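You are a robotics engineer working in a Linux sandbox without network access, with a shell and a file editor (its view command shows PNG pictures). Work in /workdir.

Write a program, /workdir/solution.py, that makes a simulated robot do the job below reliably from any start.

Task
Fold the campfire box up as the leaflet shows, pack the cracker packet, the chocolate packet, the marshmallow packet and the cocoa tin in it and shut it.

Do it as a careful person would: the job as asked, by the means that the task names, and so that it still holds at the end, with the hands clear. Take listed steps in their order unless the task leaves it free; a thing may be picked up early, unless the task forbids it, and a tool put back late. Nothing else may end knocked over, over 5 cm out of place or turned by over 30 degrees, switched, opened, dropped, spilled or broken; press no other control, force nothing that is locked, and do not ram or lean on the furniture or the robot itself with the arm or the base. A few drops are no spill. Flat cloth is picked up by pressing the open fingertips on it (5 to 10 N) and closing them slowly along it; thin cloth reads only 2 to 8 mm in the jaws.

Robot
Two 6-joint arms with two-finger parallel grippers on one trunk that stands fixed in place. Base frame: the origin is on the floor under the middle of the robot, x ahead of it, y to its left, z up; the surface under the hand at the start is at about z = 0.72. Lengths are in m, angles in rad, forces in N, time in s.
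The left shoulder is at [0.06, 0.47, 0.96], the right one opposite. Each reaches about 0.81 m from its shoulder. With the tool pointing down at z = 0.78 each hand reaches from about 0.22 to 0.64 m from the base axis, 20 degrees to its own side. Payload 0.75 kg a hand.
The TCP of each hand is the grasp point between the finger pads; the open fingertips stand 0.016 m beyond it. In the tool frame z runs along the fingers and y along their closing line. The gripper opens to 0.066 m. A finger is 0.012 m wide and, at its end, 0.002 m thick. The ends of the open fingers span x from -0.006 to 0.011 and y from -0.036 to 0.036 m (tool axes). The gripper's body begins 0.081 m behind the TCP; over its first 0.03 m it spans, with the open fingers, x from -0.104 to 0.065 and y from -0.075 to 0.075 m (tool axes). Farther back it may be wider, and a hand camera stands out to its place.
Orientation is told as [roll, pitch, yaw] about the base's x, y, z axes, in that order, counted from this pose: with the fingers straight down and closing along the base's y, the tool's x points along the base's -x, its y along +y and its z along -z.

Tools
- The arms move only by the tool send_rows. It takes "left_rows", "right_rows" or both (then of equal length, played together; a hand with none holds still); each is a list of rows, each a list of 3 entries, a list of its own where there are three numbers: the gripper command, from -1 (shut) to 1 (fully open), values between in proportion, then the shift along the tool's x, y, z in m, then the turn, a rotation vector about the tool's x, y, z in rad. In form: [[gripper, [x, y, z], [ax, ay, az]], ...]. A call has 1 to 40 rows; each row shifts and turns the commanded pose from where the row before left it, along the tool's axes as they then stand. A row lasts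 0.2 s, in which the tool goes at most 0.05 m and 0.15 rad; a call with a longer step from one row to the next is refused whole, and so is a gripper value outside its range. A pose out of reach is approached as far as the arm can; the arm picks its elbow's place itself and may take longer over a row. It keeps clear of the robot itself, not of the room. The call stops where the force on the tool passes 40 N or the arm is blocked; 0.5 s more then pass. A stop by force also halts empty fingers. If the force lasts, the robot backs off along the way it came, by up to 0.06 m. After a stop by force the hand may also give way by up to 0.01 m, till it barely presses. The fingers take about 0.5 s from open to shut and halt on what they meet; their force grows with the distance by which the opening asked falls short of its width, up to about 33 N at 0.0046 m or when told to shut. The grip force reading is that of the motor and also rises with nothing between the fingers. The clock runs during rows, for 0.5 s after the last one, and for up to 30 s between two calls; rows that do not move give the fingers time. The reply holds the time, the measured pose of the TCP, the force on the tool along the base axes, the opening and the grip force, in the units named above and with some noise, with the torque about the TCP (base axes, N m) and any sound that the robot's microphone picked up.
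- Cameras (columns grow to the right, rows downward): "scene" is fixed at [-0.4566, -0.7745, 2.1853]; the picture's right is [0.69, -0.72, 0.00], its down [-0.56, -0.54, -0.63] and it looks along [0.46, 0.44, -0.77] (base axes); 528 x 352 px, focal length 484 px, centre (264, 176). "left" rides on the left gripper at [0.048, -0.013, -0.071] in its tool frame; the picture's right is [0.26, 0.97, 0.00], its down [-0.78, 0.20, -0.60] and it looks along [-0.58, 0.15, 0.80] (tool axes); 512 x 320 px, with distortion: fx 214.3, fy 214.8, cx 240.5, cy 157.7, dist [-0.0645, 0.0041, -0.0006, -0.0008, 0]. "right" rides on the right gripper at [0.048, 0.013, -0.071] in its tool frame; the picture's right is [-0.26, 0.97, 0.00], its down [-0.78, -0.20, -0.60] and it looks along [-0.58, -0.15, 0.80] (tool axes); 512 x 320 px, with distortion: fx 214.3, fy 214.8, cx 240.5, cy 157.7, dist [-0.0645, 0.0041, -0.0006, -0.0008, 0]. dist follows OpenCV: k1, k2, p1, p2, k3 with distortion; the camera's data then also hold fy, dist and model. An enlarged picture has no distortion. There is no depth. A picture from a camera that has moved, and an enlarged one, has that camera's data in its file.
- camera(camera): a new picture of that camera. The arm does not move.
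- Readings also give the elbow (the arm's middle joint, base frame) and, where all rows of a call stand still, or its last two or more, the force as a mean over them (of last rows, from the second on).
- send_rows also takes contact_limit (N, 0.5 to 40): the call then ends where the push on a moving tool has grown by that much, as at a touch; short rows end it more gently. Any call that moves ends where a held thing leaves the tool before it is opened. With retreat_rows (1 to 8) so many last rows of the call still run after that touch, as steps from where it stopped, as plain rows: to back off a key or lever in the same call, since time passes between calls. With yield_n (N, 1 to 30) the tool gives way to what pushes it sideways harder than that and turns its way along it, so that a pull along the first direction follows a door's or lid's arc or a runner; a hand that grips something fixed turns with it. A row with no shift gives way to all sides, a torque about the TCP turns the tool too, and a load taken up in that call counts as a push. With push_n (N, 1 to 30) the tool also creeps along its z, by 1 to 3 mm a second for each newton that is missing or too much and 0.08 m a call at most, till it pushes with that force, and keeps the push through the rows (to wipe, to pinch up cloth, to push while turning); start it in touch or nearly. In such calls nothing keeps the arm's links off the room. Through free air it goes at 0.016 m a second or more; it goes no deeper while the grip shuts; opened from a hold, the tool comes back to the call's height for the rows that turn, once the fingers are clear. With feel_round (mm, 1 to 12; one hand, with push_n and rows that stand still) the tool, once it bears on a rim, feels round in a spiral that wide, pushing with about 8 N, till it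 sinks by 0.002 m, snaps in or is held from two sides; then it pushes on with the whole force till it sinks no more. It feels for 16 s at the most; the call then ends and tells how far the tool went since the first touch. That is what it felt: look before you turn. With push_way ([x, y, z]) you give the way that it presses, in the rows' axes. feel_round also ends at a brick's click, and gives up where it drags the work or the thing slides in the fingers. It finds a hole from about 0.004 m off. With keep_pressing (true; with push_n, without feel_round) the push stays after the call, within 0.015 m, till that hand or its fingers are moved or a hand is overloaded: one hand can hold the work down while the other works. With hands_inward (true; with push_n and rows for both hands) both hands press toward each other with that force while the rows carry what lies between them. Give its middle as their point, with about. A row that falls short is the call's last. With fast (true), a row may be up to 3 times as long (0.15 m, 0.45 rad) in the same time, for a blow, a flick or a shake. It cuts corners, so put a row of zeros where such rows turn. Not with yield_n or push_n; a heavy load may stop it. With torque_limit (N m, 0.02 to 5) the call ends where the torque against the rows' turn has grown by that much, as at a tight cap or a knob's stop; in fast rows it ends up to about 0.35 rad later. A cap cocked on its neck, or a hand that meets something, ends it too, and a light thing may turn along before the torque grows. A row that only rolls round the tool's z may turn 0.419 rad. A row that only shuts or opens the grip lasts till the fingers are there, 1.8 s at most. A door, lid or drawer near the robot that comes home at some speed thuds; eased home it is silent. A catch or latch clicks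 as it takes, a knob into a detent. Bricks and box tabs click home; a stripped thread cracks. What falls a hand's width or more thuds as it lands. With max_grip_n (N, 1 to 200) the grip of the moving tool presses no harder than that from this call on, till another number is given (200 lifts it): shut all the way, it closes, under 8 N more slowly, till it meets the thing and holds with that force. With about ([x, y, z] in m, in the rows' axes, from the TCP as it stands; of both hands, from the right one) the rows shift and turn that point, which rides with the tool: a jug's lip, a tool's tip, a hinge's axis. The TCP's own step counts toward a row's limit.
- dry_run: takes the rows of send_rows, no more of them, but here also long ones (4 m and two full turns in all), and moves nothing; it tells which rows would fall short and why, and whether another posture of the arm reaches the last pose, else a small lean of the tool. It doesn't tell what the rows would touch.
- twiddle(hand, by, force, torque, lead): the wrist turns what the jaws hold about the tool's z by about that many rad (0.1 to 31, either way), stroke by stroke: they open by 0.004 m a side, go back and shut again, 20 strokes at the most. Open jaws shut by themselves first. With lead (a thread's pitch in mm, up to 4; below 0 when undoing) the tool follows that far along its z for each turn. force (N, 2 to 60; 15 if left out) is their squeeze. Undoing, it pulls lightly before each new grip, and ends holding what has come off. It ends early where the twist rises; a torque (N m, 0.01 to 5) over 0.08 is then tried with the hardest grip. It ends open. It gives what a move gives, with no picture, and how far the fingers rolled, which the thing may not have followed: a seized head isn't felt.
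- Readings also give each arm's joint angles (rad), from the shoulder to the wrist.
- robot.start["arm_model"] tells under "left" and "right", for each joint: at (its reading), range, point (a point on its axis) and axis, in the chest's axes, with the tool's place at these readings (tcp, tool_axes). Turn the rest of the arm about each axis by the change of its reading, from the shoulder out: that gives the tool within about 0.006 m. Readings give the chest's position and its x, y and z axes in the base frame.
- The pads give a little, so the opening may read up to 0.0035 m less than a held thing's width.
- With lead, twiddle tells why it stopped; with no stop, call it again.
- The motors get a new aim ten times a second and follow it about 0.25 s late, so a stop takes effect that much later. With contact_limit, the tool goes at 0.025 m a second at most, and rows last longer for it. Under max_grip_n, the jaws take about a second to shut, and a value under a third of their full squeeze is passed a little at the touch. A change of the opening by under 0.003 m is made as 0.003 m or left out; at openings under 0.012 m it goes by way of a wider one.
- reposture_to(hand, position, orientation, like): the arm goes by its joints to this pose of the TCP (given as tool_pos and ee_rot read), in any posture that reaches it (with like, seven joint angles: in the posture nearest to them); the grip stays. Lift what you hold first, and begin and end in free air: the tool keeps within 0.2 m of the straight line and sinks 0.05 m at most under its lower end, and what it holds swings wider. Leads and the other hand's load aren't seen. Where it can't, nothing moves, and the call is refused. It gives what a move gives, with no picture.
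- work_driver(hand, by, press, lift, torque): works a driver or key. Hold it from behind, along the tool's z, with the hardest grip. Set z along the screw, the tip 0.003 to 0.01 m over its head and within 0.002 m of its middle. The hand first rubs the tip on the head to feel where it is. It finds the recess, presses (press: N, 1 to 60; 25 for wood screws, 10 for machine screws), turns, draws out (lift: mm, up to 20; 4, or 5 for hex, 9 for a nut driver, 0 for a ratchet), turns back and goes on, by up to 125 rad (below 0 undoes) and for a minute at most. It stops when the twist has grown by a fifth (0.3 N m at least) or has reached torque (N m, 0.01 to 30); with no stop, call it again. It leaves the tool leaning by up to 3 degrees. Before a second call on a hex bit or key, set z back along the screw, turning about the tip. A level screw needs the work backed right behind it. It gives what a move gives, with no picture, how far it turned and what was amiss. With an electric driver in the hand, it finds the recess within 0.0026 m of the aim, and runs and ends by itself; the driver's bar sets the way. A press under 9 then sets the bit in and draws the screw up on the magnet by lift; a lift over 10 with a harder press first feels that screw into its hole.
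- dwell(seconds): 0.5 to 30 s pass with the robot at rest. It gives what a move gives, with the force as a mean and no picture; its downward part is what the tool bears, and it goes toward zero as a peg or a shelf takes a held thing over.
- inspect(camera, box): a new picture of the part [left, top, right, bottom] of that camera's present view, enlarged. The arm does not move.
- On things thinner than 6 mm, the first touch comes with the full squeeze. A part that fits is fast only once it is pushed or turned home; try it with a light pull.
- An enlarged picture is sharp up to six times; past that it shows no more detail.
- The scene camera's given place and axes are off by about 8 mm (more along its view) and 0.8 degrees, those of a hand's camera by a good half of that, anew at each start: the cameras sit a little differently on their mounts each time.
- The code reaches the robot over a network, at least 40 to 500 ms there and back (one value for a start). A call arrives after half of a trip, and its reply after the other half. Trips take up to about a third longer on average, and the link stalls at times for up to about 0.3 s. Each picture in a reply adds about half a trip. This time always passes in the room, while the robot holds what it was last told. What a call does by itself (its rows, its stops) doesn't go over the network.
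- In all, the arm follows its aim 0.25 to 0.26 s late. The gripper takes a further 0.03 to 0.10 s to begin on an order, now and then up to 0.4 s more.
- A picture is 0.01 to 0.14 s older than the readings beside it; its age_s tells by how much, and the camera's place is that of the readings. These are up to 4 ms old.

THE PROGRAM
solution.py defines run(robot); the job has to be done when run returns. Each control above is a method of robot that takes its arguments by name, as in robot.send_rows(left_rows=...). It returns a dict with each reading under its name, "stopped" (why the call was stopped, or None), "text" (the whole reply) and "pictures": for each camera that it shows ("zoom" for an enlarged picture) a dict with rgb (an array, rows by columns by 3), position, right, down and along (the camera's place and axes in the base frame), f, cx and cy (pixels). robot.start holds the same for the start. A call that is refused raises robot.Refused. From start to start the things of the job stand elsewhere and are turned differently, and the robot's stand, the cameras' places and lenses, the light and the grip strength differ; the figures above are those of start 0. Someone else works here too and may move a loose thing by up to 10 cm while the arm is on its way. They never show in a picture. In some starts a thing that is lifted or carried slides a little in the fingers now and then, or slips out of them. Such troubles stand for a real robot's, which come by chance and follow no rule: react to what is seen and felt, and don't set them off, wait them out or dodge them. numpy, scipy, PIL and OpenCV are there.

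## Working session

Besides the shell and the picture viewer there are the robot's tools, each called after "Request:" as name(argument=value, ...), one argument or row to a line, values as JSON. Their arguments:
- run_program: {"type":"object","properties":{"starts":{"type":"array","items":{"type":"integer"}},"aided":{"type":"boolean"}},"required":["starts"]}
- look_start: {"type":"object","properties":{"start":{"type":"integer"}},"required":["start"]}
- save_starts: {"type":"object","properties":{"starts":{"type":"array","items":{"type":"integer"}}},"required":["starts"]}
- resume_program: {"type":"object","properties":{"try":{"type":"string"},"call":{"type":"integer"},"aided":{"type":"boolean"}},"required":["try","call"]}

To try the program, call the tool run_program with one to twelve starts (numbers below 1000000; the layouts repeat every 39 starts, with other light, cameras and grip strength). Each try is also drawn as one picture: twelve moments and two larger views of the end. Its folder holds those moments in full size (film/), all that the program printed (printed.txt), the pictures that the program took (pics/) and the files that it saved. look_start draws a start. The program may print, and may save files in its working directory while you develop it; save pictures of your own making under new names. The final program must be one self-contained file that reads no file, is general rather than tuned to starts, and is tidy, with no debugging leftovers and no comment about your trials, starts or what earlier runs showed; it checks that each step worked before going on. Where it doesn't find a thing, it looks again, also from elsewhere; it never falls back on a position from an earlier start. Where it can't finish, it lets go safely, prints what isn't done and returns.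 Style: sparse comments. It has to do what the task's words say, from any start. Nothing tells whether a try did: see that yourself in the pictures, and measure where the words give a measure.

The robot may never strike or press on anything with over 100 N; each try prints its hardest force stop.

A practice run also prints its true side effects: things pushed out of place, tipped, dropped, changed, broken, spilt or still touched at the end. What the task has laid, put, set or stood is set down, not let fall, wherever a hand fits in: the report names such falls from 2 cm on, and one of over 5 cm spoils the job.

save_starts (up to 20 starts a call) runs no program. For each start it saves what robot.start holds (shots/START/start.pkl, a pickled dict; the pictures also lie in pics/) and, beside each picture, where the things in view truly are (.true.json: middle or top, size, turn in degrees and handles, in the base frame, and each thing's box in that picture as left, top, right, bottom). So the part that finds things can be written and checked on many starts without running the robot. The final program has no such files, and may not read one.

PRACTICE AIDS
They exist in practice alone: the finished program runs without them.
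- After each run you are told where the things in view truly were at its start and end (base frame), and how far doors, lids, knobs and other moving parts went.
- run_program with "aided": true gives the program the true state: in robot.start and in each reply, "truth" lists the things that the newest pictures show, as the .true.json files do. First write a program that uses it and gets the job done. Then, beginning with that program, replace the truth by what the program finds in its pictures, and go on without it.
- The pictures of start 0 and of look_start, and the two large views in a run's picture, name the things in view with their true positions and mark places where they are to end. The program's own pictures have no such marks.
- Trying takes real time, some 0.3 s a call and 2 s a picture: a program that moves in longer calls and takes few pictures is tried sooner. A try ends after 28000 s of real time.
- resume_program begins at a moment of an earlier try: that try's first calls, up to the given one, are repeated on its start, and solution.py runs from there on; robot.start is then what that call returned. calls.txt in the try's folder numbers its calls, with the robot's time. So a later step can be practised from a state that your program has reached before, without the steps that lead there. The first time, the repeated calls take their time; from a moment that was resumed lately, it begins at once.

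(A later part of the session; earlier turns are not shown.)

```bash
cd /workdir; cat src/h_lever.py src/i_scout.py
```

```text
def tilted(toward, degrees, x):
    """Tool axes with the fingers pointing down and by so much toward a level direction."""
    c, s = cs(degrees)
    return frame(toward * s - UP * c, x)


def roomiest(options, hindrance=lambda choice: 0, worst=np.inf):
    """Of (cost, arm, poses, choice) options, the choice that leaves its arm room at the least cost and hindrance."""
    best = -worst, None
    for cost, arm, poses, choice in sorted(options, key=lambda option: option[0]):
        if 0.12 - cost <= best[0]:
            break
        room = min(arm.room(poses), 0.12)
        if room > 0 and room - cost > best[0]:
            best = max(best, (room - cost - hindrance(choice), choice), key=lambda m: m[0])
    if best[1] is None:
        raise Failed('no pose within reach')
    return best[1]


class Stance:
    """A hand's poses in a plane across a crease: u (mm) toward the flat panel's free edge, z up from the table.

    The heel is the finger on the crease's inner side, the toe the outer one; roll (degrees) lifts the toe."""

    def __init__(self, rig, arm, crease, along, lean, flip):
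        self.rig, self.arm, self.lean, self.flip = rig, arm, lean, flip
        _, _, at, self.way = PANELS[crease]
        self.at = at * [1000, 1000, 0] + np.abs(self.way[[1, 0, 2]]) * along
        self.load = 0

    def frame(self):
        out = self.rig.world.way(*self.way)
        return self.rig.world.point(*self.at), out, np.cross(out, UP)

    def pose(self, u, z, roll, opening, finger=-1, grip=None, push=(0, 0)):
        origin, out, axis = self.frame()
        turn = rv(axis * rad(roll))
        z += 1 + 5 * abs(cs(self.lean)[1]) * cs(roll)[0]
        tip = origin + (out * u + UP * z - finger * turn @ out * opening / 2) / 1000
        return (tip, turn @ tilted(axis, self.lean, axis * self.flip), jaws(opening if grip is None else grip),
                out * push[0] + UP * (push[1] - self.load))

    def finger(self, which=-1):
        """Where the heel (-1) or the toe (1) is now, as u, z and roll."""
        origin, out, _ = self.frame()
        p, R = self.arm.pose()
        across = R[:, 1] * np.sign(R[:, 1] @ out)
        tip = (p - origin) * 1000 + which * across * self.arm.opening / 2
        roll = np.degrees(np.arctan2(across[2], across @ out))
        return tip @ out, tip[2] - 1 - 5 * abs(R[2, 0]), roll

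    def go(self, *points, press=None, step=0.006, **options):
        self.rig.go({self.arm: points}, step, 0.06, **options)
        if press:
            self.load = float(np.clip(self.load + 0.4 * (press - self.arm.force[2]), 0.6 * press, 1.35 * press))


class Lever(Stance):
    """Folds a panel with one hand: the heel pins the parent panel while the toe takes the free edge up and over."""

    def plan(self, width, rest, top, ease=0):
        self.width, self.rest, self.top, self.reached = width, rest, top, 0
        self.heel = max(width * cs(rest)[0] + 1.5 * cs(rest)[1] - 62.5, -width - 4)
        self.press = 23 - ease if rest < 5 else 21 - ease / 2 if rest > 60 else 18
        self.most = min(top, 34) if rest < 5 else min(top, 38, np.degrees(np.arcsin(min(1, 0.64 * width / -self.heel))))

    def outline(self):
        return [self.pose(self.heel, z, roll, opening) for z, roll, opening in
                ((55, 0, 66), (3, -3, 66), (3, self.most / 2, 58), (3, self.most, 20), (3, self.most, 66))]

    def seat(self):
        """On a flat panel the toe lands on the table first, and the hand rolls till the heel takes the load over."""
        flat = self.rest < 5
        self.roll = -3.8 if flat else 0
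        self.go(self.pose(self.heel, 9, self.roll, 66))
        self.aim = 2 * self.heel - self.finger()[0]
        self.go(self.pose(self.aim, 3, self.roll, 66))
        self.load = self.press - 7 * flat
        for _ in range(7):
            self.go(self.pose(self.aim, 3, self.roll, 66), press=self.press)
            twist = (self.arm.torque - np.cross(TIP * self.arm.pose()[1][:, 2], self.arm.force)) @ self.frame()[2]
            if flat and twist > -0.1:
                self.roll += 0.7
            elif abs(self.arm.force[2] - self.press) < 5:
                break

    def move(self, roll, opening, inward=0):
        before, was = self.roll, self.arm.opening
        self.roll = roll
        self.go(*[self.pose(self.aim, 3, before + (roll - before) * t, was + (opening - was) * t, grip=33 * (self.arm.grip + 1),
                            push=(-inward, 0)) for t in (0.5, 1)], press=self.press)

    def prise(self, squeeze):
        """The edge sticks on the toe's pad and is carried up by the roll, till it is steep enough to slide."""
        flat = self.rest < 5
        for _ in range(4):
            opening = self.arm.opening
            self.move(self.roll, opening - 4 * (self.arm.squeeze < 6))
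            self.rig.grip(self.arm, opening - 7.5, squeeze)
            if self.arm.opening > opening - 4.5 and self.arm.squeeze > squeeze - 2:
                break
        for roll in np.unique(np.minimum((10, 19, 27, 38), self.most)):
            opening = self.arm.opening
            self.move(roll, opening - 1, 5 * flat)
            slant = np.degrees(np.arcsin(cs(self.rest)[1] - self.heel * cs(roll)[1] / self.width))
            self.reached = roll + slant
            if slant > 33:
                return True
            self.rig.grip(self.arm, max(12, self.arm.opening - 7), squeeze if roll < 19 else min(squeeze, 11))
            if flat and self.arm.opening < opening - 7.5:
                break

    def push(self):
        """The edge slides along the pad, and the closing toe lays the panel over."""
        start = max(self.rest, self.reached)
        for angle in np.linspace(start, self.top, max(0, int((self.top - start) / 11 + 2)))[1:]:
            h, roll = -self.finger()[0], np.clip(angle - 58, min(self.roll, 20), self.most)
            c, s = cs(angle - roll)
            edge, tip = self.width * c + 1.5 * s + h * cs(roll)[0], (h * cs(angle)[1] + 1.5 * cs(angle)[0] + 1.5) / s
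            opening = np.clip(edge if c > 0.05 else min(edge, tip), max(12, self.arm.opening - 11), 66)
            self.move(roll, opening)
            self.rig.grip(self.arm, opening, 14)
            self.reached = angle
            if opening < 12.5 or self.arm.opening > opening + 1 and angle > 120:
                break

    def flatten(self, torque):
        """The toe alone bears down on the panel."""
        for self.roll in (30, 22, 16, 14):
            u, z, _ = self.finger(1)
            self.go(self.pose(u - 2, z - 3, self.roll, self.arm.opening, 1, 33 * (self.arm.grip + 1), (-2, 0)),
                    press=np.clip(1000 * torque / -u, 19, 25))

    def work(self, torque, squeeze):
        """Card springs back, so the panel is laid far over and held till its crease takes a set; gives the likely rest."""
        self.seat()
        if self.rest >= 33 or self.prise(squeeze if self.rest < 5 else 9):
            self.push()
            if self.finger(1)[0] < -0.3 * self.width:
                if torque:
                    self.flatten(torque)
                self.rig.take(self.rig.robot.dwell(seconds=20))
                self.reached = 163
        self.let_go()
        return max(self.rest, 0.6 * (self.reached - 12))

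    def let_go(self):
        """A tip that is lifted at a slant can take the card with it, so the hand rolls back first."""
        heel, opening, self.load = self.finger()[0], self.arm.opening, 9
        self.go(*[self.pose(heel, 3, self.roll, d) for d in np.linspace(opening, 66, int((66 - opening) / 5) + 2)],
                *[self.pose(heel, 3, roll, 66) for roll in np.linspace(self.roll, min(self.roll, 14), 4)[1:]], step=0.01)
        heel, self.load, self.roll = self.finger()[0], 0, min(self.roll, 14)
        self.go(self.pose(heel, 3, self.roll, 66), self.pose(heel + 4, 25, self.roll, 66), step=0.01)
class Scout(Rig):
    def survey(self):
        world = self.world
        self.out = set(self.arms.values())
        self.locate('box')
        self.lidward = 1 if world.way(0, 1)[1] > 0 else -1
        self.lid_arm, self.front_arm = [self.arms[hand] for hand in HANDS[::self.lidward]]
        for arm in self.arms.values():
            self.calibrate(arm)
            self.travel(*self.lookouts(np.array([0.4, 0.45 * arm.side]))[0], clear=0.15)
            view = self.look(arm)
            for name in ITEMS:
                world.find(view, name)
            self.park(arm)
        world.see(self.overview(world.point(0, 75), 0.33))
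        self.locate('leaflet', *[name for name in ITEMS if not world[name].any()])

    def calibrate(self, arm):
        """Views of the blank from several attitudes tell the errors of the arm and its camera."""
        good = 0
        for yaw, lean, height in ((0, 15, 0.15), (70, 0, 0.11), (-60, 25, 0.11), (0, 0, 0.08), (35, 30, 0.09)):
            options = []
            for y in range(0, 200, 40):
                spot = self.world.point(0, 140 + y if arm is self.lid_arm else -y) + UP * height
                spot[0] = np.clip(spot[0], 0.33, 0.43)
                out = unit((spot - arm.kin.S) * [1, 1, 0])
                for more in (0, 12, -12):
                    pose = spot, tilted(out, lean + more, rz(rad(yaw)) @ -out), 1
                    options.append((y / 4000 + abs(more) / 500, arm, [pose], pose))
            self.travel(arm, *roomiest(options), clear=0.07)
            view = self.look(arm)
            good += view is not None and self.world.see(view)
        if good < 3:
            raise Failed(f'the {arm.name} camera does not make out the blank')

    def lookouts(self, place):
        """Arms and poses for a view from above, those that show this place best first."""
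        options = [(arm, np.array([x, y * arm.side, 1.0]), R, 1) for arm in self.arms.values()
                   for x, y, R in ((0.24, 0.4, DOWN_AXES), (0.38, 0.44, DOWN_AXES), (0.54, 0.38, DOWN_AXES),
                                   (0.25, 0.18, ry(0.15) @ DOWN_AXES), (0.44, 0.2, DOWN_AXES))]
        return sorted(options, key=lambda o: np.linalg.norm(o[1][:2] + (0.12, 0) - place[:2]))

    def locate(self, *things):
        """Looks with the scene camera, and for what that doesn't show with the hands' cameras."""
        world = self.world
        self.park_all()
        view = self.overview(np.array([0.4, 0, TABLE]), 0.45 if things == ('box',) else 0.6)
        missing = [thing for thing in things if not world.find(view, thing)]
        if things == ('box',) and not missing:
            world.see(self.overview(world.point(0, 75), 0.33))
        last = missing[-1] in world.at and world[missing[-1]].any() if missing else False
        for arm, *pose in self.lookouts(world[missing[-1]] if last else np.array([0.5, 0.0])):
            if not missing:
                return
            self.alone(arm)
            self.travel(arm, *pose, clear=0.27)
            view = self.look(arm)
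            missing = [thing for thing in missing if view is None or not world.find(view, thing)]
        if set(missing) - {'leaflet'}:
            raise Failed('cannot find the ' + ', '.join(missing))

    def sighted(self, arm, crease=None, angles=(None,), drift=0.003):
        """Looks for the box with the hand's camera, then the scene's; False if it is not where the hand was sent for."""
        world, expected, creases = self.world, self.world['box'], [crease] * (crease is not None)
        for look in (lambda: self.look(arm), lambda: self.overview(world.point(0, 75), 0.36))[arm is None:]:
            view = look()
            for spread, least in ((drift, 0.88), (0.02, 0.85), (0.04, 0.8)):
                if world.choose(view, 'box', [partial(world.suppose, creases, [a], 6, spread) for a in angles], least):
                    return (np.abs(world['box'] - expected) < (0.015, 0.015, 0.08)).all()
        self.locate('box')
        return False

    def confirm(self, arm):
        if not self.sighted(arm):
            raise Failed('the box has moved')

    def overlook(self, end):
        """A view along the box from above its front (-1) or its back (1)."""
        arm, way = (self.lid_arm, self.front_arm)[end < 0], self.world.way(0, -end)
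        poses = [(lean, (self.world.point(0, end * (125 - 2 * lean), 170), tilted(way, lean, -way), -1)) for lean in (0, -10, 10, 20)]
        self.alone(arm)
        self.travel(arm, *roomiest([(abs(lean) / 500, arm, [pose], pose) for lean, pose in poses]), clear=0.12)
        return self.look(arm)

    def vacant(self, view, panel, **angles):
        """Whether the table shows where the panel would hide it if the creases stood at these angles."""
        world, camera = self.world, self.world.camera(view)
        folds = [rad(angles.get(kind_of(crease), world.angle(crease))) for crease in CREASES]
        solid, p, R = dict(zip(PANELS, pose_panels(world['box'], folds)))[panel]
        points = np.vstack([solid.points * k + solid.points.mean(0) * (1 - k) for k in (0.9, 0.7, 0.4)]) @ R.T + p
        rgb = sample(view.rgb, view.project(points, camera))[~covered(world.solids('box'), camera[0], points - camera[0])]
        print('NOTE vacant', panel, looks_like('table', rgb).sum(), looks_like('box', rgb).sum())  # dev
        return looks_like('table', rgb).sum() >= looks_like('box', rgb).sum()

    def obstacles(self, *but, **angles):
        """Points on all that stands up from the table."""
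        world = self.world
        folds = [rad(angles.get(crease, world.angle(crease))) for crease in CREASES]
        solids = [*zip(PANELS, pose_panels(world['box'], folds)), *[(name, *world.solids(name)) for name in ITEMS]]
        points = np.vstack([edge_points([solid for name, solid in solids if name not in but]), world.leaflet])
        return points[points[:, 2] > TABLE + 0.012]
```

```bash
cd /workdir; cat src/j_job.py
```

```text
class Folder(Scout):
    def stance(self, kind, crease, alongs, poses, arms=None, hindrance=lambda stance: 0):
        options = []
        for arm in arms or self.arms.values():
            for along in alongs:
                for lean in (0, 8, -8, 16, -16, 24, -24, 32, -32):
                    for flip in (1, -1):
                        stance = kind(self, arm, crease, along, lean, flip)
                        wrist = abs(arm.solve(*stance.pose(0, 0, 0, 0)[:2])[5])
                        cost = 0.002 * abs(lean) + 0.004 * wrist + 0.0002 * abs(along - alongs[0]) + 0.02 * (arm not in self.out)
                        options.append((cost, arm, poses(stance), stance))
        return roomiest(options, hindrance)

    def lever(self, crease):
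        width, alongs, top, _ = FOLDS[kind_of(crease)]
        card = self.obstacles(crease, *children(crease))

        def poses(lever):
            lever.plan(width, self.world.angle(crease), top)
            return lever.outline()

        return self.stance(Lever, crease, alongs, poses, None, lambda lever: crowding(lever.outline(), card))

    def fold(self, crease, enough, station=None):
        width, _, top, torque = FOLDS[kind_of(crease)]
        world, angles, drift, ease = self.world, [self.world.angle(crease)], 0.003, 0
        self.shift(station, 2)
        for squeeze in (14, 17, 15, 12) * 5:
            lever = self.lever(crease)
            arm = lever.arm
            self.alone(arm)
            self.travel(arm, *lever.pose(lever.heel, 30 if max(angles) < 5 else 62, 0, 66)[:3], clear=0.07)
            if not self.sighted(arm, crease, angles, drift):
                continue
            angle = world.angle(crease)
            angles, drift = [angle], 0.004
            if angle > enough:
                return
            if self.shift(station, 2):
                continue
            try:
                lever.plan(width, angle, top, ease)
                lever.go(lever.pose(lever.heel, 30 if angle < 5 else 55, 0, 66), step=0.02)
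                likely, drift = lever.work(torque, squeeze), 0.008
            except Stopped:
                self.withdraw(arm, 66)
                likely, drift, ease = max(angle, 0.6 * (lever.reached - 5)), 0.02, (ease + 2) % 6
            angles = [likely, *np.arange(max(0, angle - 4), likely + 15, 12)]
            world.expect(crease, likely)
            if kind_of(crease) == 'side' and likely > 70:
                for ear in children(crease):
                    world.expect(ear, *((-26, 13) if likely > 85 else (0, 4)))
        raise Failed(f'cannot fold {crease}')

    def shift(self, goal, slack=1):
        """Slides the box to the goal by one of its standing sides; True if it had to."""
        world = self.world
        for attempt in range(7):
            start = world['box']
            way = np.zeros(3) if goal is None else np.r_[goal[:2] - start[:2], wrap(goal[2] - start[2])]
            if (np.abs(way) < np.multiply((0.008, 0.015, 0.04), 1 + 0.2 * attempt if attempt else slack)).all():
                return attempt > 0
            options = []
            for side in (side for side in SIDES if world.angle(side) > 40):
                for part in (1, 0.6, 0.3):
                    with suppress(Failed):
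                        poses = lambda s: pinch(s, 33)[:2] + [carried(pinch(s, 33)[-1], start, way * part * t) for t in (0.5, 1)]
                        card = self.obstacles(side, *children(side))
                        options.append((self.stance(Stance, side, FOLDS['side'][1], poses, None, lambda s: crowding(pinch(s, 33)[1:2], card)), part))
                        break
            if not options:
                return attempt > 0
            s, part = max(options, key=lambda option: option[1] - abs(option[0].lean) / 200)
            self.alone(s.arm)
            self.travel(s.arm, *pinch(s, 33)[0][:3], clear=0.07)
            if not self.sighted(s.arm, drift=0.005):
                continue
            start, way, held = world['box'], way * part + start - world['box'], pinch(s, 33)[-1]
            with suppress(Stopped):
                s.go(*pinch(s, 33), step=0.012, max_grip_n=20)
                s.go(*[carried(raised(held, 0.002), start, way * t) for t in np.linspace(0, 1, 6)], carried(held, start, way), step=0.012)
            p, R = s.arm.pose()
            world.guess('box', start + np.r_[(p - carried(held, start, way)[0])[:2], 0] + way, 0.003)
            self.unpinch(s, 33)
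            self.sighted(s.arm, drift=0.008)
        return True

    def unpinch(self, s, *how):
        with suppress(Slipped):
            s.go(pinch(s, *how)[-1])
        s.go(*pinch(s, *how)[::-1], step=0.012, max_grip_n=200)

    def attitude(self, arm, paths, hindrance):
        """The best of the paths that paths(R) lists for tool axes R."""
        out, options = unit((paths(DOWN_AXES)[0][0][0] - arm.kin.S) * [1, 1, 0]), []
        for lean, swing in [(0, 0)] + [(lean, swing) for lean in (12, 23, 33, 40) for swing in (0, 35, -35, 70, -70)]:
            for spin in range(-135, 136, 45):
                for k, path in enumerate(paths(tilted(rz(rad(swing)) @ out, lean, rz(rad(spin)) @ -out))):
                    options.append((0.001 * lean + 0.0001 * abs(spin) + 0.01 * k, arm, path[::max(1, len(path) // 3)], path))
        return roomiest(options, hindrance)

    def hold(self, arm, spots, work, press=16):
        """Pins the box to the table with shut fingertips, out of the way of the other hand's poses."""
        card = self.obstacles()
        (p, R, _), = self.attitude(arm, lambda R: [[(self.world.point(*spot) + UP * 0.004, R, -1)] for spot in spots],
                                   lambda path: crowding(path, card) + meeting(path[0], work))
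        self.travel(arm, p + UP * 0.01, R, -1, 0.085)
        self.go({arm: [(p, R, -1, -UP * press)]}, 0.005)

    def lift_off(self, arm):
        self.go({arm: [(*arm.pose(), None, FREE), (arm.pose()[0] + UP * 0.02,)]}, 0.01)

    def clamp(self, arm, side, alongs, avoid):
        """Pinches a side upright and presses it on the table."""
        card = self.obstacles(side)
        s = self.stance(Stance, side, alongs, lambda s: pinch(s, 20, 8)[:2] + pinch(s, 20)[-1:], [arm],
                        lambda s: 2 * max(0, 0.09 - clearance(pinch(s, 20)[-1], avoid)) + crowding(pinch(s, 20, 8)[1::4], card))
        self.travel(arm, *pinch(s, 20, 8)[0][:3], 0.075)
        if self.sighted(arm, side, [self.world.angle(side)], 0.005):
            s.go(*pinch(s, 20, 8), s.pose(0, 20, 0, 0, 0, push=(0, -12)), step=0.01, max_grip_n=200)
            return s

    def tuck(self, ear):
        side, end = ear[1], -1 if ear[0] == 'front ear' else 1
        arm, other = (self.lid_arm, self.front_arm)[::end]
        at = lambda a, z=48: self.world.point(side * (91.5 - 36 * cs(a)[1] + 11 * cs(a)[0]),
                                              end * (83.3 + 36 * cs(a)[0] + 11 * cs(a)[1]), z)
        self.alone(other)
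        s = self.clamp(other, ('side', side), [-end * y for y in (55, 40, 25)], np.linspace(at(165), at(165, 220), 8))
        if s is None:
            return
        held, card = (*other.pose(), -1), self.obstacles(ear, ('side', side))
        sweep = [at(a) for a in (*np.linspace(self.world.angle(ear) - 30, 170, 15), 170, 140)] + [at(130, 85)]
        path = self.attitude(arm, lambda R: [[(p + 0.016 * R[:, 2], R, -1) for p in sweep]],
                             lambda path: meeting(held, path[7::3]) + crowding(path[::3], card))
        self.travel(arm, *path[0], 0.075)
        self.go({arm: path[1:-2]}, 0.008)
        self.go({arm: path[-2:]}, 0.01)
        self.world.expect(ear, 90, 8)
        self.park(arm)
        self.unpinch(s, 20, 8)

    def roll_in(self):
        """The toe lifts the front; then the heel rolls the inner wall over the ears while the toe backs the front wall."""
        world, arm = self.world, self.front_arm
        flat, curled = world.angle('front') < 25, world.angle('top') + world.angle('inner') > 50
        if flat:
            self.fold('top', 7)

        def lift(s):
            spots = [(u, 3.5) for u in (118, 106, 97)] + [profile((84, a)) for a in (9, 20, 34, 48, 62, 76, 88)]
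            return [s.pose(u, z, -44, 66, 1) for u, z in (spots if flat else [(75, 25)] + [profile((38, a)) for a in (40, 60, 75, 84)])]

        def roll(s):
            path = [s.pose(*profile((88, a)), -43, 20) for a in (32, 48, 62, 76)]
            for total, tilt, r in ((0, -40, 33), (22, -35, 33), (45, -30, 33), (62, -25, 32), (78, -20, 32), (93, -15, 31),
                                   (107, -10, 30), (120, -5, 30)):
                top = min(0.7 * total, 88)
                u, z = profile((49.9, 91), (6.8, top), (r, total - top))
                path.append(s.pose(u, z, tilt, max(20, (np.interp(total, (90, 120), (14, 3)) - u) / cs(tilt)[0])))
            return path

        low = lambda s: [s.pose(3, 13, 0, 24, 1)]
        s = self.stance(Stance, 'front', [0], lambda s: (lift(s) + roll(s))[::3] + low(s), [arm])
        self.park(arm)
        self.hold(self.lid_arm, [(0, 30), (0, 45)], roll(s)[6::2] + lift(s)[-1:] + low(s))
        self.travel(arm, *lift(s)[0][:3], 0.06)
        self.confirm(arm)
        self.trace({arm: lift(s)}, max_grip_n=200)
        if not curled:
            s.go(*[s.pose(*profile((84, a)), -44, 66, 1) for a in (70, 50, 35)], s.pose(150, 60, -44, 66, 1),
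                 s.pose(110, 55, -43, 26), step=0.015)
        self.trace({arm: roll(s)[9 * curled:]})
        self.seat_tabs(s)
        self.lift_off(self.lid_arm)
        self.park(self.lid_arm)

    def seat_tabs(self, s):
        """Pinches the double wall shut, lifting the tabs if they drag on the base, and draws them down into their slots."""
        arm, lag = s.arm, 0
        for z, opening in ((31, 32), (25, 28), (19, 24), (14, 24), (13, 0)):
            with suppress(Slipped):
                s.go(s.pose(3, z - lag, 0, arm.opening, 1, 33 * (arm.grip + 1)))
            lag = np.clip(lag + 0.7 * (s.finger(1)[1] - z), 0, 12)
            with suppress(Slipped):
                self.grip(arm, opening)
        for pull in (0, 4, 8, 12, -6, -12, -18, -22, 0):
            if pull == 0 or (pull > 0) == (arm.opening > 10.5):
                u, z, _ = s.finger(1)
                with suppress(Slipped):
                    s.go(s.pose(u, z + np.sign(pull + 1), 0, arm.opening, 1, 0, (0, pull)))
        u, z, _ = s.finger(0)
        s.go(s.pose(u, z + 3, 0, 34, 0), s.pose(u, 85, 0, 34, 0))

    def latch(self):
        """Presses the front wall's top down, so that its tabs click into the slots."""
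        world, arm = self.world, self.front_arm
        top = lambda z: world.point(0, -81.5, z)
        R = self.attitude(arm, lambda R: [[(top(70), R, -1)]],
                          lambda path: abs(path[0][1][:, 0] @ world.way(1, 0)) + path[0][1][2, 2] + 1)[0][1]
        self.travel(arm, top(68), R, -1, 0.07)
        self.confirm(arm)
        self.trace({arm: [(top(z), R, -1) for z in (64, 60)]})
        for press in (0, 8, 16, 23):
            self.go({arm: [(top(54), R, -1, -UP * press)]}, 0.005)
        self.lift_off(arm)

    def steady(self, avoid):
        """Bears on the front wall's top from outside, clear of the lid's swing."""
        pose = lambda s, z, push=(0, 0): s.pose(-3.5, z, -38, 0, 0, push=push)
        s = self.stance(Stance, 'front', [0, 25, -25], lambda s: [pose(s, 70), pose(s, 52)], [self.front_arm],
                        lambda s: crowding([pose(s, 52)], avoid))
        self.travel(s.arm, *pose(s, 68)[:3], 0.075)
        self.confirm(s.arm)
        self.trace({s.arm: [pose(s, 63), pose(s, 58)]})
        s.go(pose(s, 52), pose(s, 52, (-2, -12)))
        return s

    def raise_lid(self):
        """Lifts the lid by its flap, so that it stays off the table."""
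        flap = self.world.angle('flap')
        grasp = lambda s, back, r, opening: s.pose(*profile((212.9, back), (r, flap), proud=0), back + flap - 90, opening, 0)
        poses = lambda s: [grasp(s, 0, 62, 34), grasp(s, 0, 27, 34), grasp(s, 25, 27, 0), grasp(s, 58, 27, 0)]
        s = self.stance(Stance, 'back', [0, 30, -30], poses, [self.lid_arm])
        self.travel(s.arm, *poses(s)[0][:3], 0.06)
        self.confirm(s.arm)
        s.go(*poses(s)[:2], step=0.01)
        self.grip(s.arm, 0, 12)
        with suppress(Slipped):
            s.go(*[grasp(s, back, 27, 0) for back in (10, 20, 30, 40, 50, 58, 45, 30)], step=0.015)
        s.go(grasp(s, 24, 30, 50), grasp(s, 24, 70, 50), step=0.015, max_grip_n=200)

    def lay_lid(self, holder):
        """The heel lays the lid over, till the toe backs the wall behind it."""
        over = lambda s, lid: s.pose(*profile((50, 90.5), (min(58, 43 / cs(lid)[1]), lid)), -44, 66)

        def sweep(s):
            path = [s.pose(*(profile((213, back), proud=0) - np.multiply(cs(69), 35)).clip(10), -44, 0) for back in (8, 16, 25, 35, 45, 57, 69)]
            path += [s.pose(*profile((50, back), (r, 6)), -44, opening) for back, r, opening in ((73, 105, 25), (79, 80, 50), (86, 58, 66))]
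            return path + [over(s, lid) for lid in (15, 25, 35, 43, 50, 56, 60)]

        s = self.stance(Stance, 'back', [0], lambda s: sweep(s)[::2] + [over(s, 80)], [self.lid_arm])
        self.travel(s.arm, *s.pose(255, 40, -44, 0)[:3], 0.15)
        self.trace({s.arm: sweep(s)})
        self.trace({holder.arm: [holder.pose(u, z, -38, 0, 0) for u, z in ((-3.5, 54), (-3.5, 59), (4, 63), (30, 70))]})
        holder.go(holder.pose(70, 85, -38, 40, 0), step=0.015)
        self.trace({s.arm: [s.pose(-45, z, -44, 66) for z in (75, 73, 73)]})
        return s

    def tuck_flap(self, s):
        """One fingertip bends the flap in and draws it down behind the front wall, while the other hand backs the box."""
        world, arm = self.world, self.front_arm
        heel = lambda lid, push=0: s.pose(-45.5, 53 + 45.5 * np.tan(rad(90 - lid)), -44, 66, push=(-push, 0))

        def tip(t, lid, flap, push=0, off=0):
            return t.pose(*profile((50, 90), (162.9, lid), (28, flap), proud=2.5 + off), 25, 0, 0,
                          push=np.multiply(cs(180 + lid + flap), push))

        for crease, angle in (('back', 89), ('lid', 66)):
            world.expect(crease, angle, 3)
        world.choose(self.look(arm), 'box', [lambda: world.blur('box', [0.005, 0.005, 0.02])], 0.6)
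        self.trace({s.arm: [heel(66)] * 2})
        rest = world.angle('flap')
        t = self.stance(Stance, 'back', [0, 20, -20], lambda t: [tip(t, 66, rest, 0, 25), tip(t, 80, 98), tip(t, 75, 0)], [arm])
        t.go(t.pose(-245, 135, 25, 0, 0), tip(t, 66, rest, 0, 22), step=0.02)
        steps = [(66 + 3.5 * f, rest + (106 - rest) * f, 4.5 * f) for f in (0, 0.3, 0.6, 0.85, 1, 1)]
        steps += [(lid, 177 - lid, 4.5) for lid in (72, 75, 77.5, 80)] + [(80, 97, 0)]
        self.trace({arm: [tip(t, *step) for step in steps], s.arm: [heel(lid - 1, push) for lid, _, push in steps]})
        t.go(tip(t, 79, 97, 0, 12), t.pose(-178, 105, 25, 0, 0), t.pose(-148, 100, 25, 0, 0), step=0.012)
        self.trace({arm: [t.pose(-148, z, 25, 0, 0) for z in (75, 61, 56, 54.5)]})
        self.withdraw(s.arm, 0, 0.04)
        self.take(self.robot.dwell(seconds=10))
        self.lift_off(arm)


def pinch(s, z, out=14):
    """Poses that come down astride a standing wall, even one that leans out, and shut on it upright."""
    return [s.pose(out * t, height, 0, (30 + 2 * out) * t, 0) for t, height in ((1, 75), (1, z), (0.7, z), (0.4, z), (0.1, z), (0, z))]


def raised(pose, by):
    return (pose[0] + UP * by, *pose[1:])


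def profile(*legs, proud=1.5):
    """Where a run of (length, fold) panels ends on the card's outer face, as u and z from its first crease."""
    end, angle = np.array([0, 1.5]), 0
    for length, fold in legs:
        angle += fold
        end = end + np.multiply(cs(angle), length)
    return end + np.multiply(cs(angle - 90), proud)


def crowding(poses, points):
    least = min(clearance(pose, points) for pose in poses)
    return 30 * max(0, 0.009 - least) + (least < 0.001)


def meeting(pose, others):
    least = min(gap(pose, other) for other in others)
    return 5 * max(0, 0.03 - least) + 60 * max(0, 0.008 - least)


def carried(pose, place, way):
    """The pose, moved along with a thing at this place that goes this way (x, y, yaw)."""
    centre, turn = np.r_[place[:2], 0], rz(way[2])
    return (centre + turn @ (pose[0] - centre) + np.r_[way[:2], 0], turn @ pose[1], *pose[2:])


def kind_of(crease):
    return crease[0] if isinstance(crease, tuple) else crease


def children(crease):
    return [name for name, panel in PANELS.items() if panel[1] == crease]


SIDES = ('side', -1), ('side', 1)
FOLDS = {'top': (54.4, (0,), 26, 0), 'side': (50.2, (0, 30, -30, 55, -55), 139, 0.47),
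         'wing': (42, (235, 260, 210), 150, 0), 'flap': (42, (0, 30, -30), 108, 0)}
```

```bash
cd /workdir; cat src/k_pack.py src/m_job.py src/z_run.py
```

```text
# Each item's x and y in the box (mm), clear of where the wings come down, and the x at which it has most room to go in.
SLOTS = {'cracker packet': (-24.5, 35, -24.5), 'cocoa tin': (54, 36, 59),
         'chocolate packet': (30.5, -26, 30.5), 'marshmallow packet': (-46.5, -31, -52)}
SQUEEZE = 5


def placed(hold, place, height=0.0):
    return raised(carried(hold, np.zeros(3), place), height)


def holds(item, opening, square):
    """Costs and tool poses on an item at the origin; square ones fit into the box with it."""
    free, x = not square, np.array([1.0, 0, 0])
    offsets = (0, 0.25 * item.length, -0.25 * item.length)[:3 if free and item.length > 0.08 else 1]
    for yaw, lean, roll, skew, along in product(
            range(0, 360, 30 if item.round else 90), range(-40, 41, 10) if free else (0, 7, -7, 14, -14, 21, -21),
            (0, 7, -7, 14, -14, 20, -20) if free and not item.round else (0,), (0, 15, -15) if free and not item.round else (0,), offsets):
        endwise = yaw % 180 > 0 and not item.round
        if endwise and (square or skew or item.length > 0.06):
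            continue
        R = rz(rad(yaw + skew)) @ rv(x * rad(roll)) @ tilted(x, lean, -x)
        depth = min(0.011 + abs(cs(roll)[1]) * 0.02, item.height - 0.004 - abs(cs(roll)[1]) * opening / 2000 - abs(cs(lean)[1]) * 0.006)
        if depth > abs(cs(roll)[1]) * item.width / 2 + 0.003 and abs(roll) / 20 + abs(skew) / 30 < 1.25:
            tip = np.array([along, 0, TABLE + item.height - depth]) + R[:, 2] * [1, 1, 0] * 0.004
            cost = 0.001 * abs(lean) + 0.005 * abs(roll) + 0.003 * abs(skew) + 2 * abs(along) + 0.12 * endwise
            yield cost, rad(yaw), (tip, R, jaws(opening))


class Packer(Folder):
    def __init__(self, robot):
        super().__init__(robot)
        self.stock = {}

    def plan_move(self, name, goals, lift, square):
        """The arm, the hold and the goal that suit each other best."""
        item, start, options = ITEMS[name], self.world[name], []
        floor = self.world.level[name]
        opening = min(66, 1000 * item.width + (8 if self.in_box(name) else 20))
        avoid = self.obstacles(name)
        for cost, yaw, hold in holds(item, opening, square):
            pick = placed(hold, start, floor)
            for arm in self.arms.values():
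                if np.linalg.norm(pick[0] - HAND * pick[1][:, 2] - arm.kin.S) > 0.6:
                    continue
                for rank, goal in enumerate(goals):
                    turn = wrap(2 * (goal[2] - start[2] - yaw)) / 2
                    for turn in (turn, turn - np.pi * np.sign(turn)):
                        end = np.r_[goal[:2], start[2] + turn]
                        options.append((cost + 0.005 * abs(turn) + 0.003 * rank, arm, carry(hold, start, end, lift), (arm, hold, end)))

        def hindrance(choice):
            path = list(carry(choice[1], start, choice[2], lift))
            return crowding(path[2 * self.in_box(name):3 if square else 6], avoid)

        return roomiest(options, hindrance, 0.5)

    def in_box(self, name):
        return self.world.angle('front') > 45 and np.abs(self.off_slot(name, (0, 0))[:2]).max() < 0.085

    def off_slot(self, name, slot):
        box, place = self.world['box'], self.world[name]
        turn = wrap(2 * (place[2] - box[2])) / 2 * (not ITEMS[name].round)
        return np.r_[(np.r_[place[:2], TABLE] - self.world.point(*slot[:2])) @ rz(box[2])[:, :2], turn]

    def refit(self, view, name, drift):
        spread = np.multiply((1, 1, 12 * (not ITEMS[name].round)), drift)
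        return self.world.choose(view, name, [lambda: self.world.blur(name, spread)], 0.6)

    def pick(self, name, goals, lift, square):
        world, width = self.world, 1000 * ITEMS[name].width
        for _ in range(5):
            arm, hold, _ = self.plan_move(name, goals, lift, square)
            over = lambda by: raised(placed(hold, world[name], world.level[name]), by)
            self.alone(arm)
            self.travel(arm, *over(0.065), clear=lift + 0.005)
            view = self.look(arm)
            if not (self.in_box(name) and self.refit(view, name, 0.004) or world.find(view, name)):
                self.locate(name)
                continue
            chosen, hold, goal = self.plan_move(name, goals, lift, square)
            here, there = arm.pose(), over(0.065)
            if chosen is not arm or np.linalg.norm(there[0] - here[0]) > 0.02:
                continue
            if np.linalg.norm(rotvec(here[1].T @ there[1])) > 0.3:
                self.travel(arm, *there, clear=lift + 0.005)
            self.go({arm: [over(0.055), over(0.03)]}, 0.012, max_grip_n=200)
            if not self.refit(self.look(arm), name, 0.003):
                continue
            with suppress(Stopped):
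                self.trace({arm: [over(by) for by in (0.025, 0.017, 0.009, 0)]})
                self.grip(arm, 0, SQUEEZE)
                if width - 5 < arm.opening < min(width + 9, 64):
                    return arm, (*hold[:2], -1), goal
            self.release(arm)
        raise Failed(f'cannot take the {name}')

    def release(self, arm):
        with suppress(Slipped):
            self.grip(arm, arm.opening + 5.5)
        p, R = arm.pose()
        self.trace({arm: [(p + UP * by, R, None) for by in (0.01, 0.025, 0.06)]})

    def move(self, name, goals, slot=None):
        """Carries an item to one of the goals, or to its slot in the box, and sets it down."""
        world = self.world
        lift = 0.068 if world.angle(SIDES[0]) > 45 else 0.04
        arm, hold, goal = self.pick(name, goals, lift, bool(slot))
        start, box, floor = world[name], world['box'], world.level[name]
        try:
            self.go({arm: [placed(hold, start, lift)]}, 0.012)
            self.go({arm: [placed(hold, place, lift) for place in np.linspace(start, goal, 7)]}, 0.03)
            if not slot:
                way, floor = [(goal, 0.01)], 0
            elif self.box_below(arm, ITEMS[name].solid.points * 1.1 @ rz(goal[2]).T + np.r_[goal[:2], TABLE + lift]):
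                floor = CARD
                entry, goal = (np.r_[world.point(x, slot[1])[:2], goal[2] + world['box'][2] - box[2]] for x in slot[::-2])
                way = [(entry, height) for height in (0.063, 0.052, 0.038, 0.02, 0.006)] + [(goal, 0.003)]
            else:
                self.go({arm: [placed(hold, place, lift) for place in np.linspace(goal, start, 7)]}, 0.03)
                way, goal = [(start, 0.02), (start, 0.008)], start
            self.trace({arm: [placed(hold, place, floor + height) for place, height in way + [(goal, 0)]]}, 0.005, False)
            world.guess(name, goal, [0.002, 0.002, 0.03 * (not ITEMS[name].round)])
            world.level[name] = floor
        except Failed as trouble:
            while not isinstance(trouble, Slipped) and arm.force[2] < 9 and arm.pose(arm.aim)[0][2] > hold[0][2] + 0.002:
                self.go({arm: [(arm.pose(arm.aim)[0] - UP * 0.005,)]})
            world.guess(name, np.r_[arm.pose()[0][:2], goal[2]], 0.02)
        self.release(arm)
        self.stock.pop(name, None)
        if self.in_box(name):
            self.box_below(arm)
        view = self.look(arm)
        if name not in self.take_stock(view) and not world.find(view, name):
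            self.locate(name)

    def take_stock(self, view):
        """Notes how far off their slots the items lie that show in the box, and gives their names."""
        seen = [name for name in SLOTS if self.in_box(name) and self.refit(view, name, 0.003)]
        self.stock.update({name: self.off_slot(name, SLOTS[name]) for name in seen})
        return seen

    def box_below(self, arm, *held):
        view = self.look(arm)
        view.mask(held, self.world.camera(view))
        return self.world.follow(view, 0.003) or self.world.follow(self.overview(self.world.point(0, 75), 0.3), 0.003)

    def clear_away(self, name, keep_off):
        """Moves an item to a free part of the table that the arms reach well, unless it lies in such a part."""
        world, item = self.world, ITEMS[name]
        others = cKDTree(self.obstacles(name)[:, :2])
        outline = lambda place: item.solid.points[::3, :2] @ rz(place[2])[:2, :2].T + place[:2]
        room = lambda place: min((tree.query(outline(place))[0] - margin).min() for tree, margin in keep_off)
        start, options = world[name], []
        if room(start) >= 0:
            return
        for x, y, yaw in product(np.arange(0.3, 0.57, 0.02), np.arange(0.4, 0.54, 0.015) * np.sign(start[1]), (0, 0.7, -0.7)):
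            place = np.array([x, y, yaw])
            points = outline(place)
            if ((points > world.table[0] + 0.025) & (points < world.table[1] - 0.025)).all():
                spare = min(room(place), others.query(points)[0].min() - 0.04, 0)
                options.append((np.hypot(x - 0.42, abs(y) - 0.45) + 0.02 * abs(yaw) - 20 * spare, place))
        options.sort(key=lambda option: option[0])
        self.move(name, [next(place for _, place in options if place[2] == yaw) for yaw in (0, 0.7, -0.7)])

    def packed(self, name, slack=1):
        off = self.stock.get(name, self.off_slot(name, SLOTS[name]))
        return (np.abs(off) < np.multiply((0.004, 0.007, 0.07), slack)).all()

    def pack(self, name, station):
        world, slot, slack = self.world, SLOTS[name], 1.6 if name in self.stock else 1
        for attempt in range(7):
            if self.packed(name, slack + 0.15 * attempt):
                return
            if attempt and not self.in_box(name):
                self.sighted(None)
                self.shift(station, 2)
            goal = np.r_[world.point(*slot[:2])[:2], world['box'][2]]
            try:
                self.plan_move(name, [goal], 0.068, True)
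            except Failed:
                self.clear_away(name, [(cKDTree([world[name][:2]]), 0.07)])
            self.move(name, [goal], slot)
        raise Failed(f'cannot pack the {name}')


def carry(hold, start, goal, lift):
    for t, height in ((0, 0), (0, lift), (0.33, lift), (0.67, lift), (1, lift), (1, 0)):
        yield placed(hold, start + t * (goal - start), height)
class Job(Packer):
    def station(self, y):
        return np.array([0.395, y * self.lidward, 0 if self.lidward > 0 else np.pi])

    def make_room(self):
        world = self.world
        start, sides, middle = world['box'], self.station(-0.115), self.station(-0.01)
        start[2] = sides[2] + wrap(start[2] - sides[2])
        blank = lambda places: cKDTree(np.vstack([edge_points(pose_panels(place, ()))[::3, :2] for place in places]))
        keep_off = [(blank(np.linspace(start, sides, 12)), 0.02), (blank(np.linspace(sides, middle, 6)), 0.05)]
        for _ in range(3):
            for name in ITEMS:
                self.clear_away(name, keep_off)

    def raise_sides(self):
        sides = sorted(SIDES, key=lambda side: self.world.way(side[1], 0)[0])

        def awkwardness(side):
            try:
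                return abs(self.lever(side).lean) + 10 * sides.index(side)
            except Failed:
                return np.inf

        self.fold(min(sides, key=awkwardness), 50)
        for side in sides:
            self.fold(side, 83, self.station(-0.115))

    def tuck_ears(self):
        for end, kind in ((-1, 'front ear'), (1, 'back ear')):
            ears = [(kind, -1), (kind, 1)]
            for _ in range(4):
                for ear in ears:
                    if self.world.angle(ear) < 45:
                        self.shift(self.station(-0.01), 2)
                        self.tuck(ear)
                view = self.overlook(end)
                for ear in ears:
                    if not self.vacant(view, ear, **{kind: 5}):
                        self.world.expect(ear, 0, 15)
                if all(self.world.angle(ear) > 45 for ear in ears):
                    break
            else:
                raise Failed(f'a {kind} stands out')

    def lock_front(self):
        world, creases = self.world, ('front', 'top', 'inner')
        for _ in range(4):
            if world.angle('front') < 80:
                self.shift(self.station(-0.01), 2)
                self.clicks = 0
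                try:
                    self.roll_in()
                except Stopped:
                    self.let_go()
            view = self.overlook(-1)
            if self.vacant(view, 'front', front=50):
                world.suppose(creases, (90, 82, 98), 2)
                self.latch()
                if self.clicks:
                    return world.suppose(creases, (90, 90, 89), 0)
            elif not world.follow(view, 0.005, creases, [(3, 5, 8), (37, 3, 11), (52, 25, 25), (52, 50, 35), (52, 35, 60)], 7):
                world.suppose(creases, (52, 40, 50), 12)
        raise Failed('the tabs do not click home')

    def crease_lid(self):
        self.fold('flap', 48, self.station(-0.01))
        for side in (-1, 1):
            self.fold(('wing', side), 88, self.station(-0.01))

    def fill(self):
        world, station = self.world, self.station(-0.01)
        self.shift(station)
        for name in SLOTS:
            self.pack(name, station)
        self.park_all()
        view = self.overview(world.point(0, 75), 0.3)
        if world.follow(view, 0.003):
            self.take_stock(view)
        if not all(self.packed(name, 2) for name in SLOTS):
            raise Failed('the things do not lie clear of the lid')

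    def is_shut(self):
        world, flap = self.world, min(self.world.angle('flap'), 60)
        self.park_all()
        view = self.overview(world.point(0, 60), 0.3)
        states = [(89, 92, 87)] + [(*state, flap) for state in ((0, 0), (14, 0), (35, 8), (52, 25), (52, 42), (72, 52), (85, 70))]
        if not any(world.follow(view, drift, ('back', 'lid', 'flap'), states, 6, 0.88) for drift in (0.004, 0.025)):
            raise Failed('cannot make out the lid')
        return world.angle('back') + world.angle('lid') > 174

    def shut(self):
        world = self.world
        if self.is_shut():
            return
        if world.angle('back') < 20:
            self.shift(self.station(-0.01), 2)
            self.park_all()
        others = [name for name in PANELS if name not in ('lid', 'flap')]
        holder = self.steady(np.vstack([self.obstacles(*others, back=90, lid=angle) for angle in range(30, 66, 5)]))
        if world.angle('back') < 8:
            self.raise_lid()
        self.tuck_flap(self.lay_lid(holder))
        if not self.is_shut():
            raise Failed('the lid does not stay shut')

    def let_go(self):
        """Takes both hands off the work."""
        for arm in list(self.out):
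            with suppress(Failed):
                self.grip(arm, arm.opening + 10)
            with suppress(Failed):
                self.withdraw(arm)
        for arm in list(self.out) * 2:
            with suppress(Failed):
                if arm in self.out:
                    self.park(arm)

    def attempt(self, step):
        """Tries a step up to three times; gives what went wrong the last time, if anything."""
        for _ in range(3):
            try:
                return step(self)
            except (Failed, self.robot.Refused) as error:
                trouble = error
                print('NOTE trouble', step.__name__, repr(error))  # dev
            self.let_go()
            with suppress(Failed):
                self.sighted(None, drift=0.008)
        return trouble


STEPS = {'finding the things': Job.survey, 'making room': Job.make_room, 'raising the sides': Job.raise_sides,
         'turning the ears in': Job.tuck_ears, 'locking the front wall': Job.lock_front,
         'creasing the wings and the flap': Job.crease_lid, 'packing': Job.fill, 'shutting the lid': Job.shut}
def run(robot):
    job = Job(robot)
    for done, step in enumerate(STEPS.values()):
        trouble = job.attempt(step)
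        if trouble:
            print(f'Stopped: {trouble}. Not done: {", ".join(list(STEPS)[done:])}.')
            return
    print('The box is folded, packed and shut.')
```

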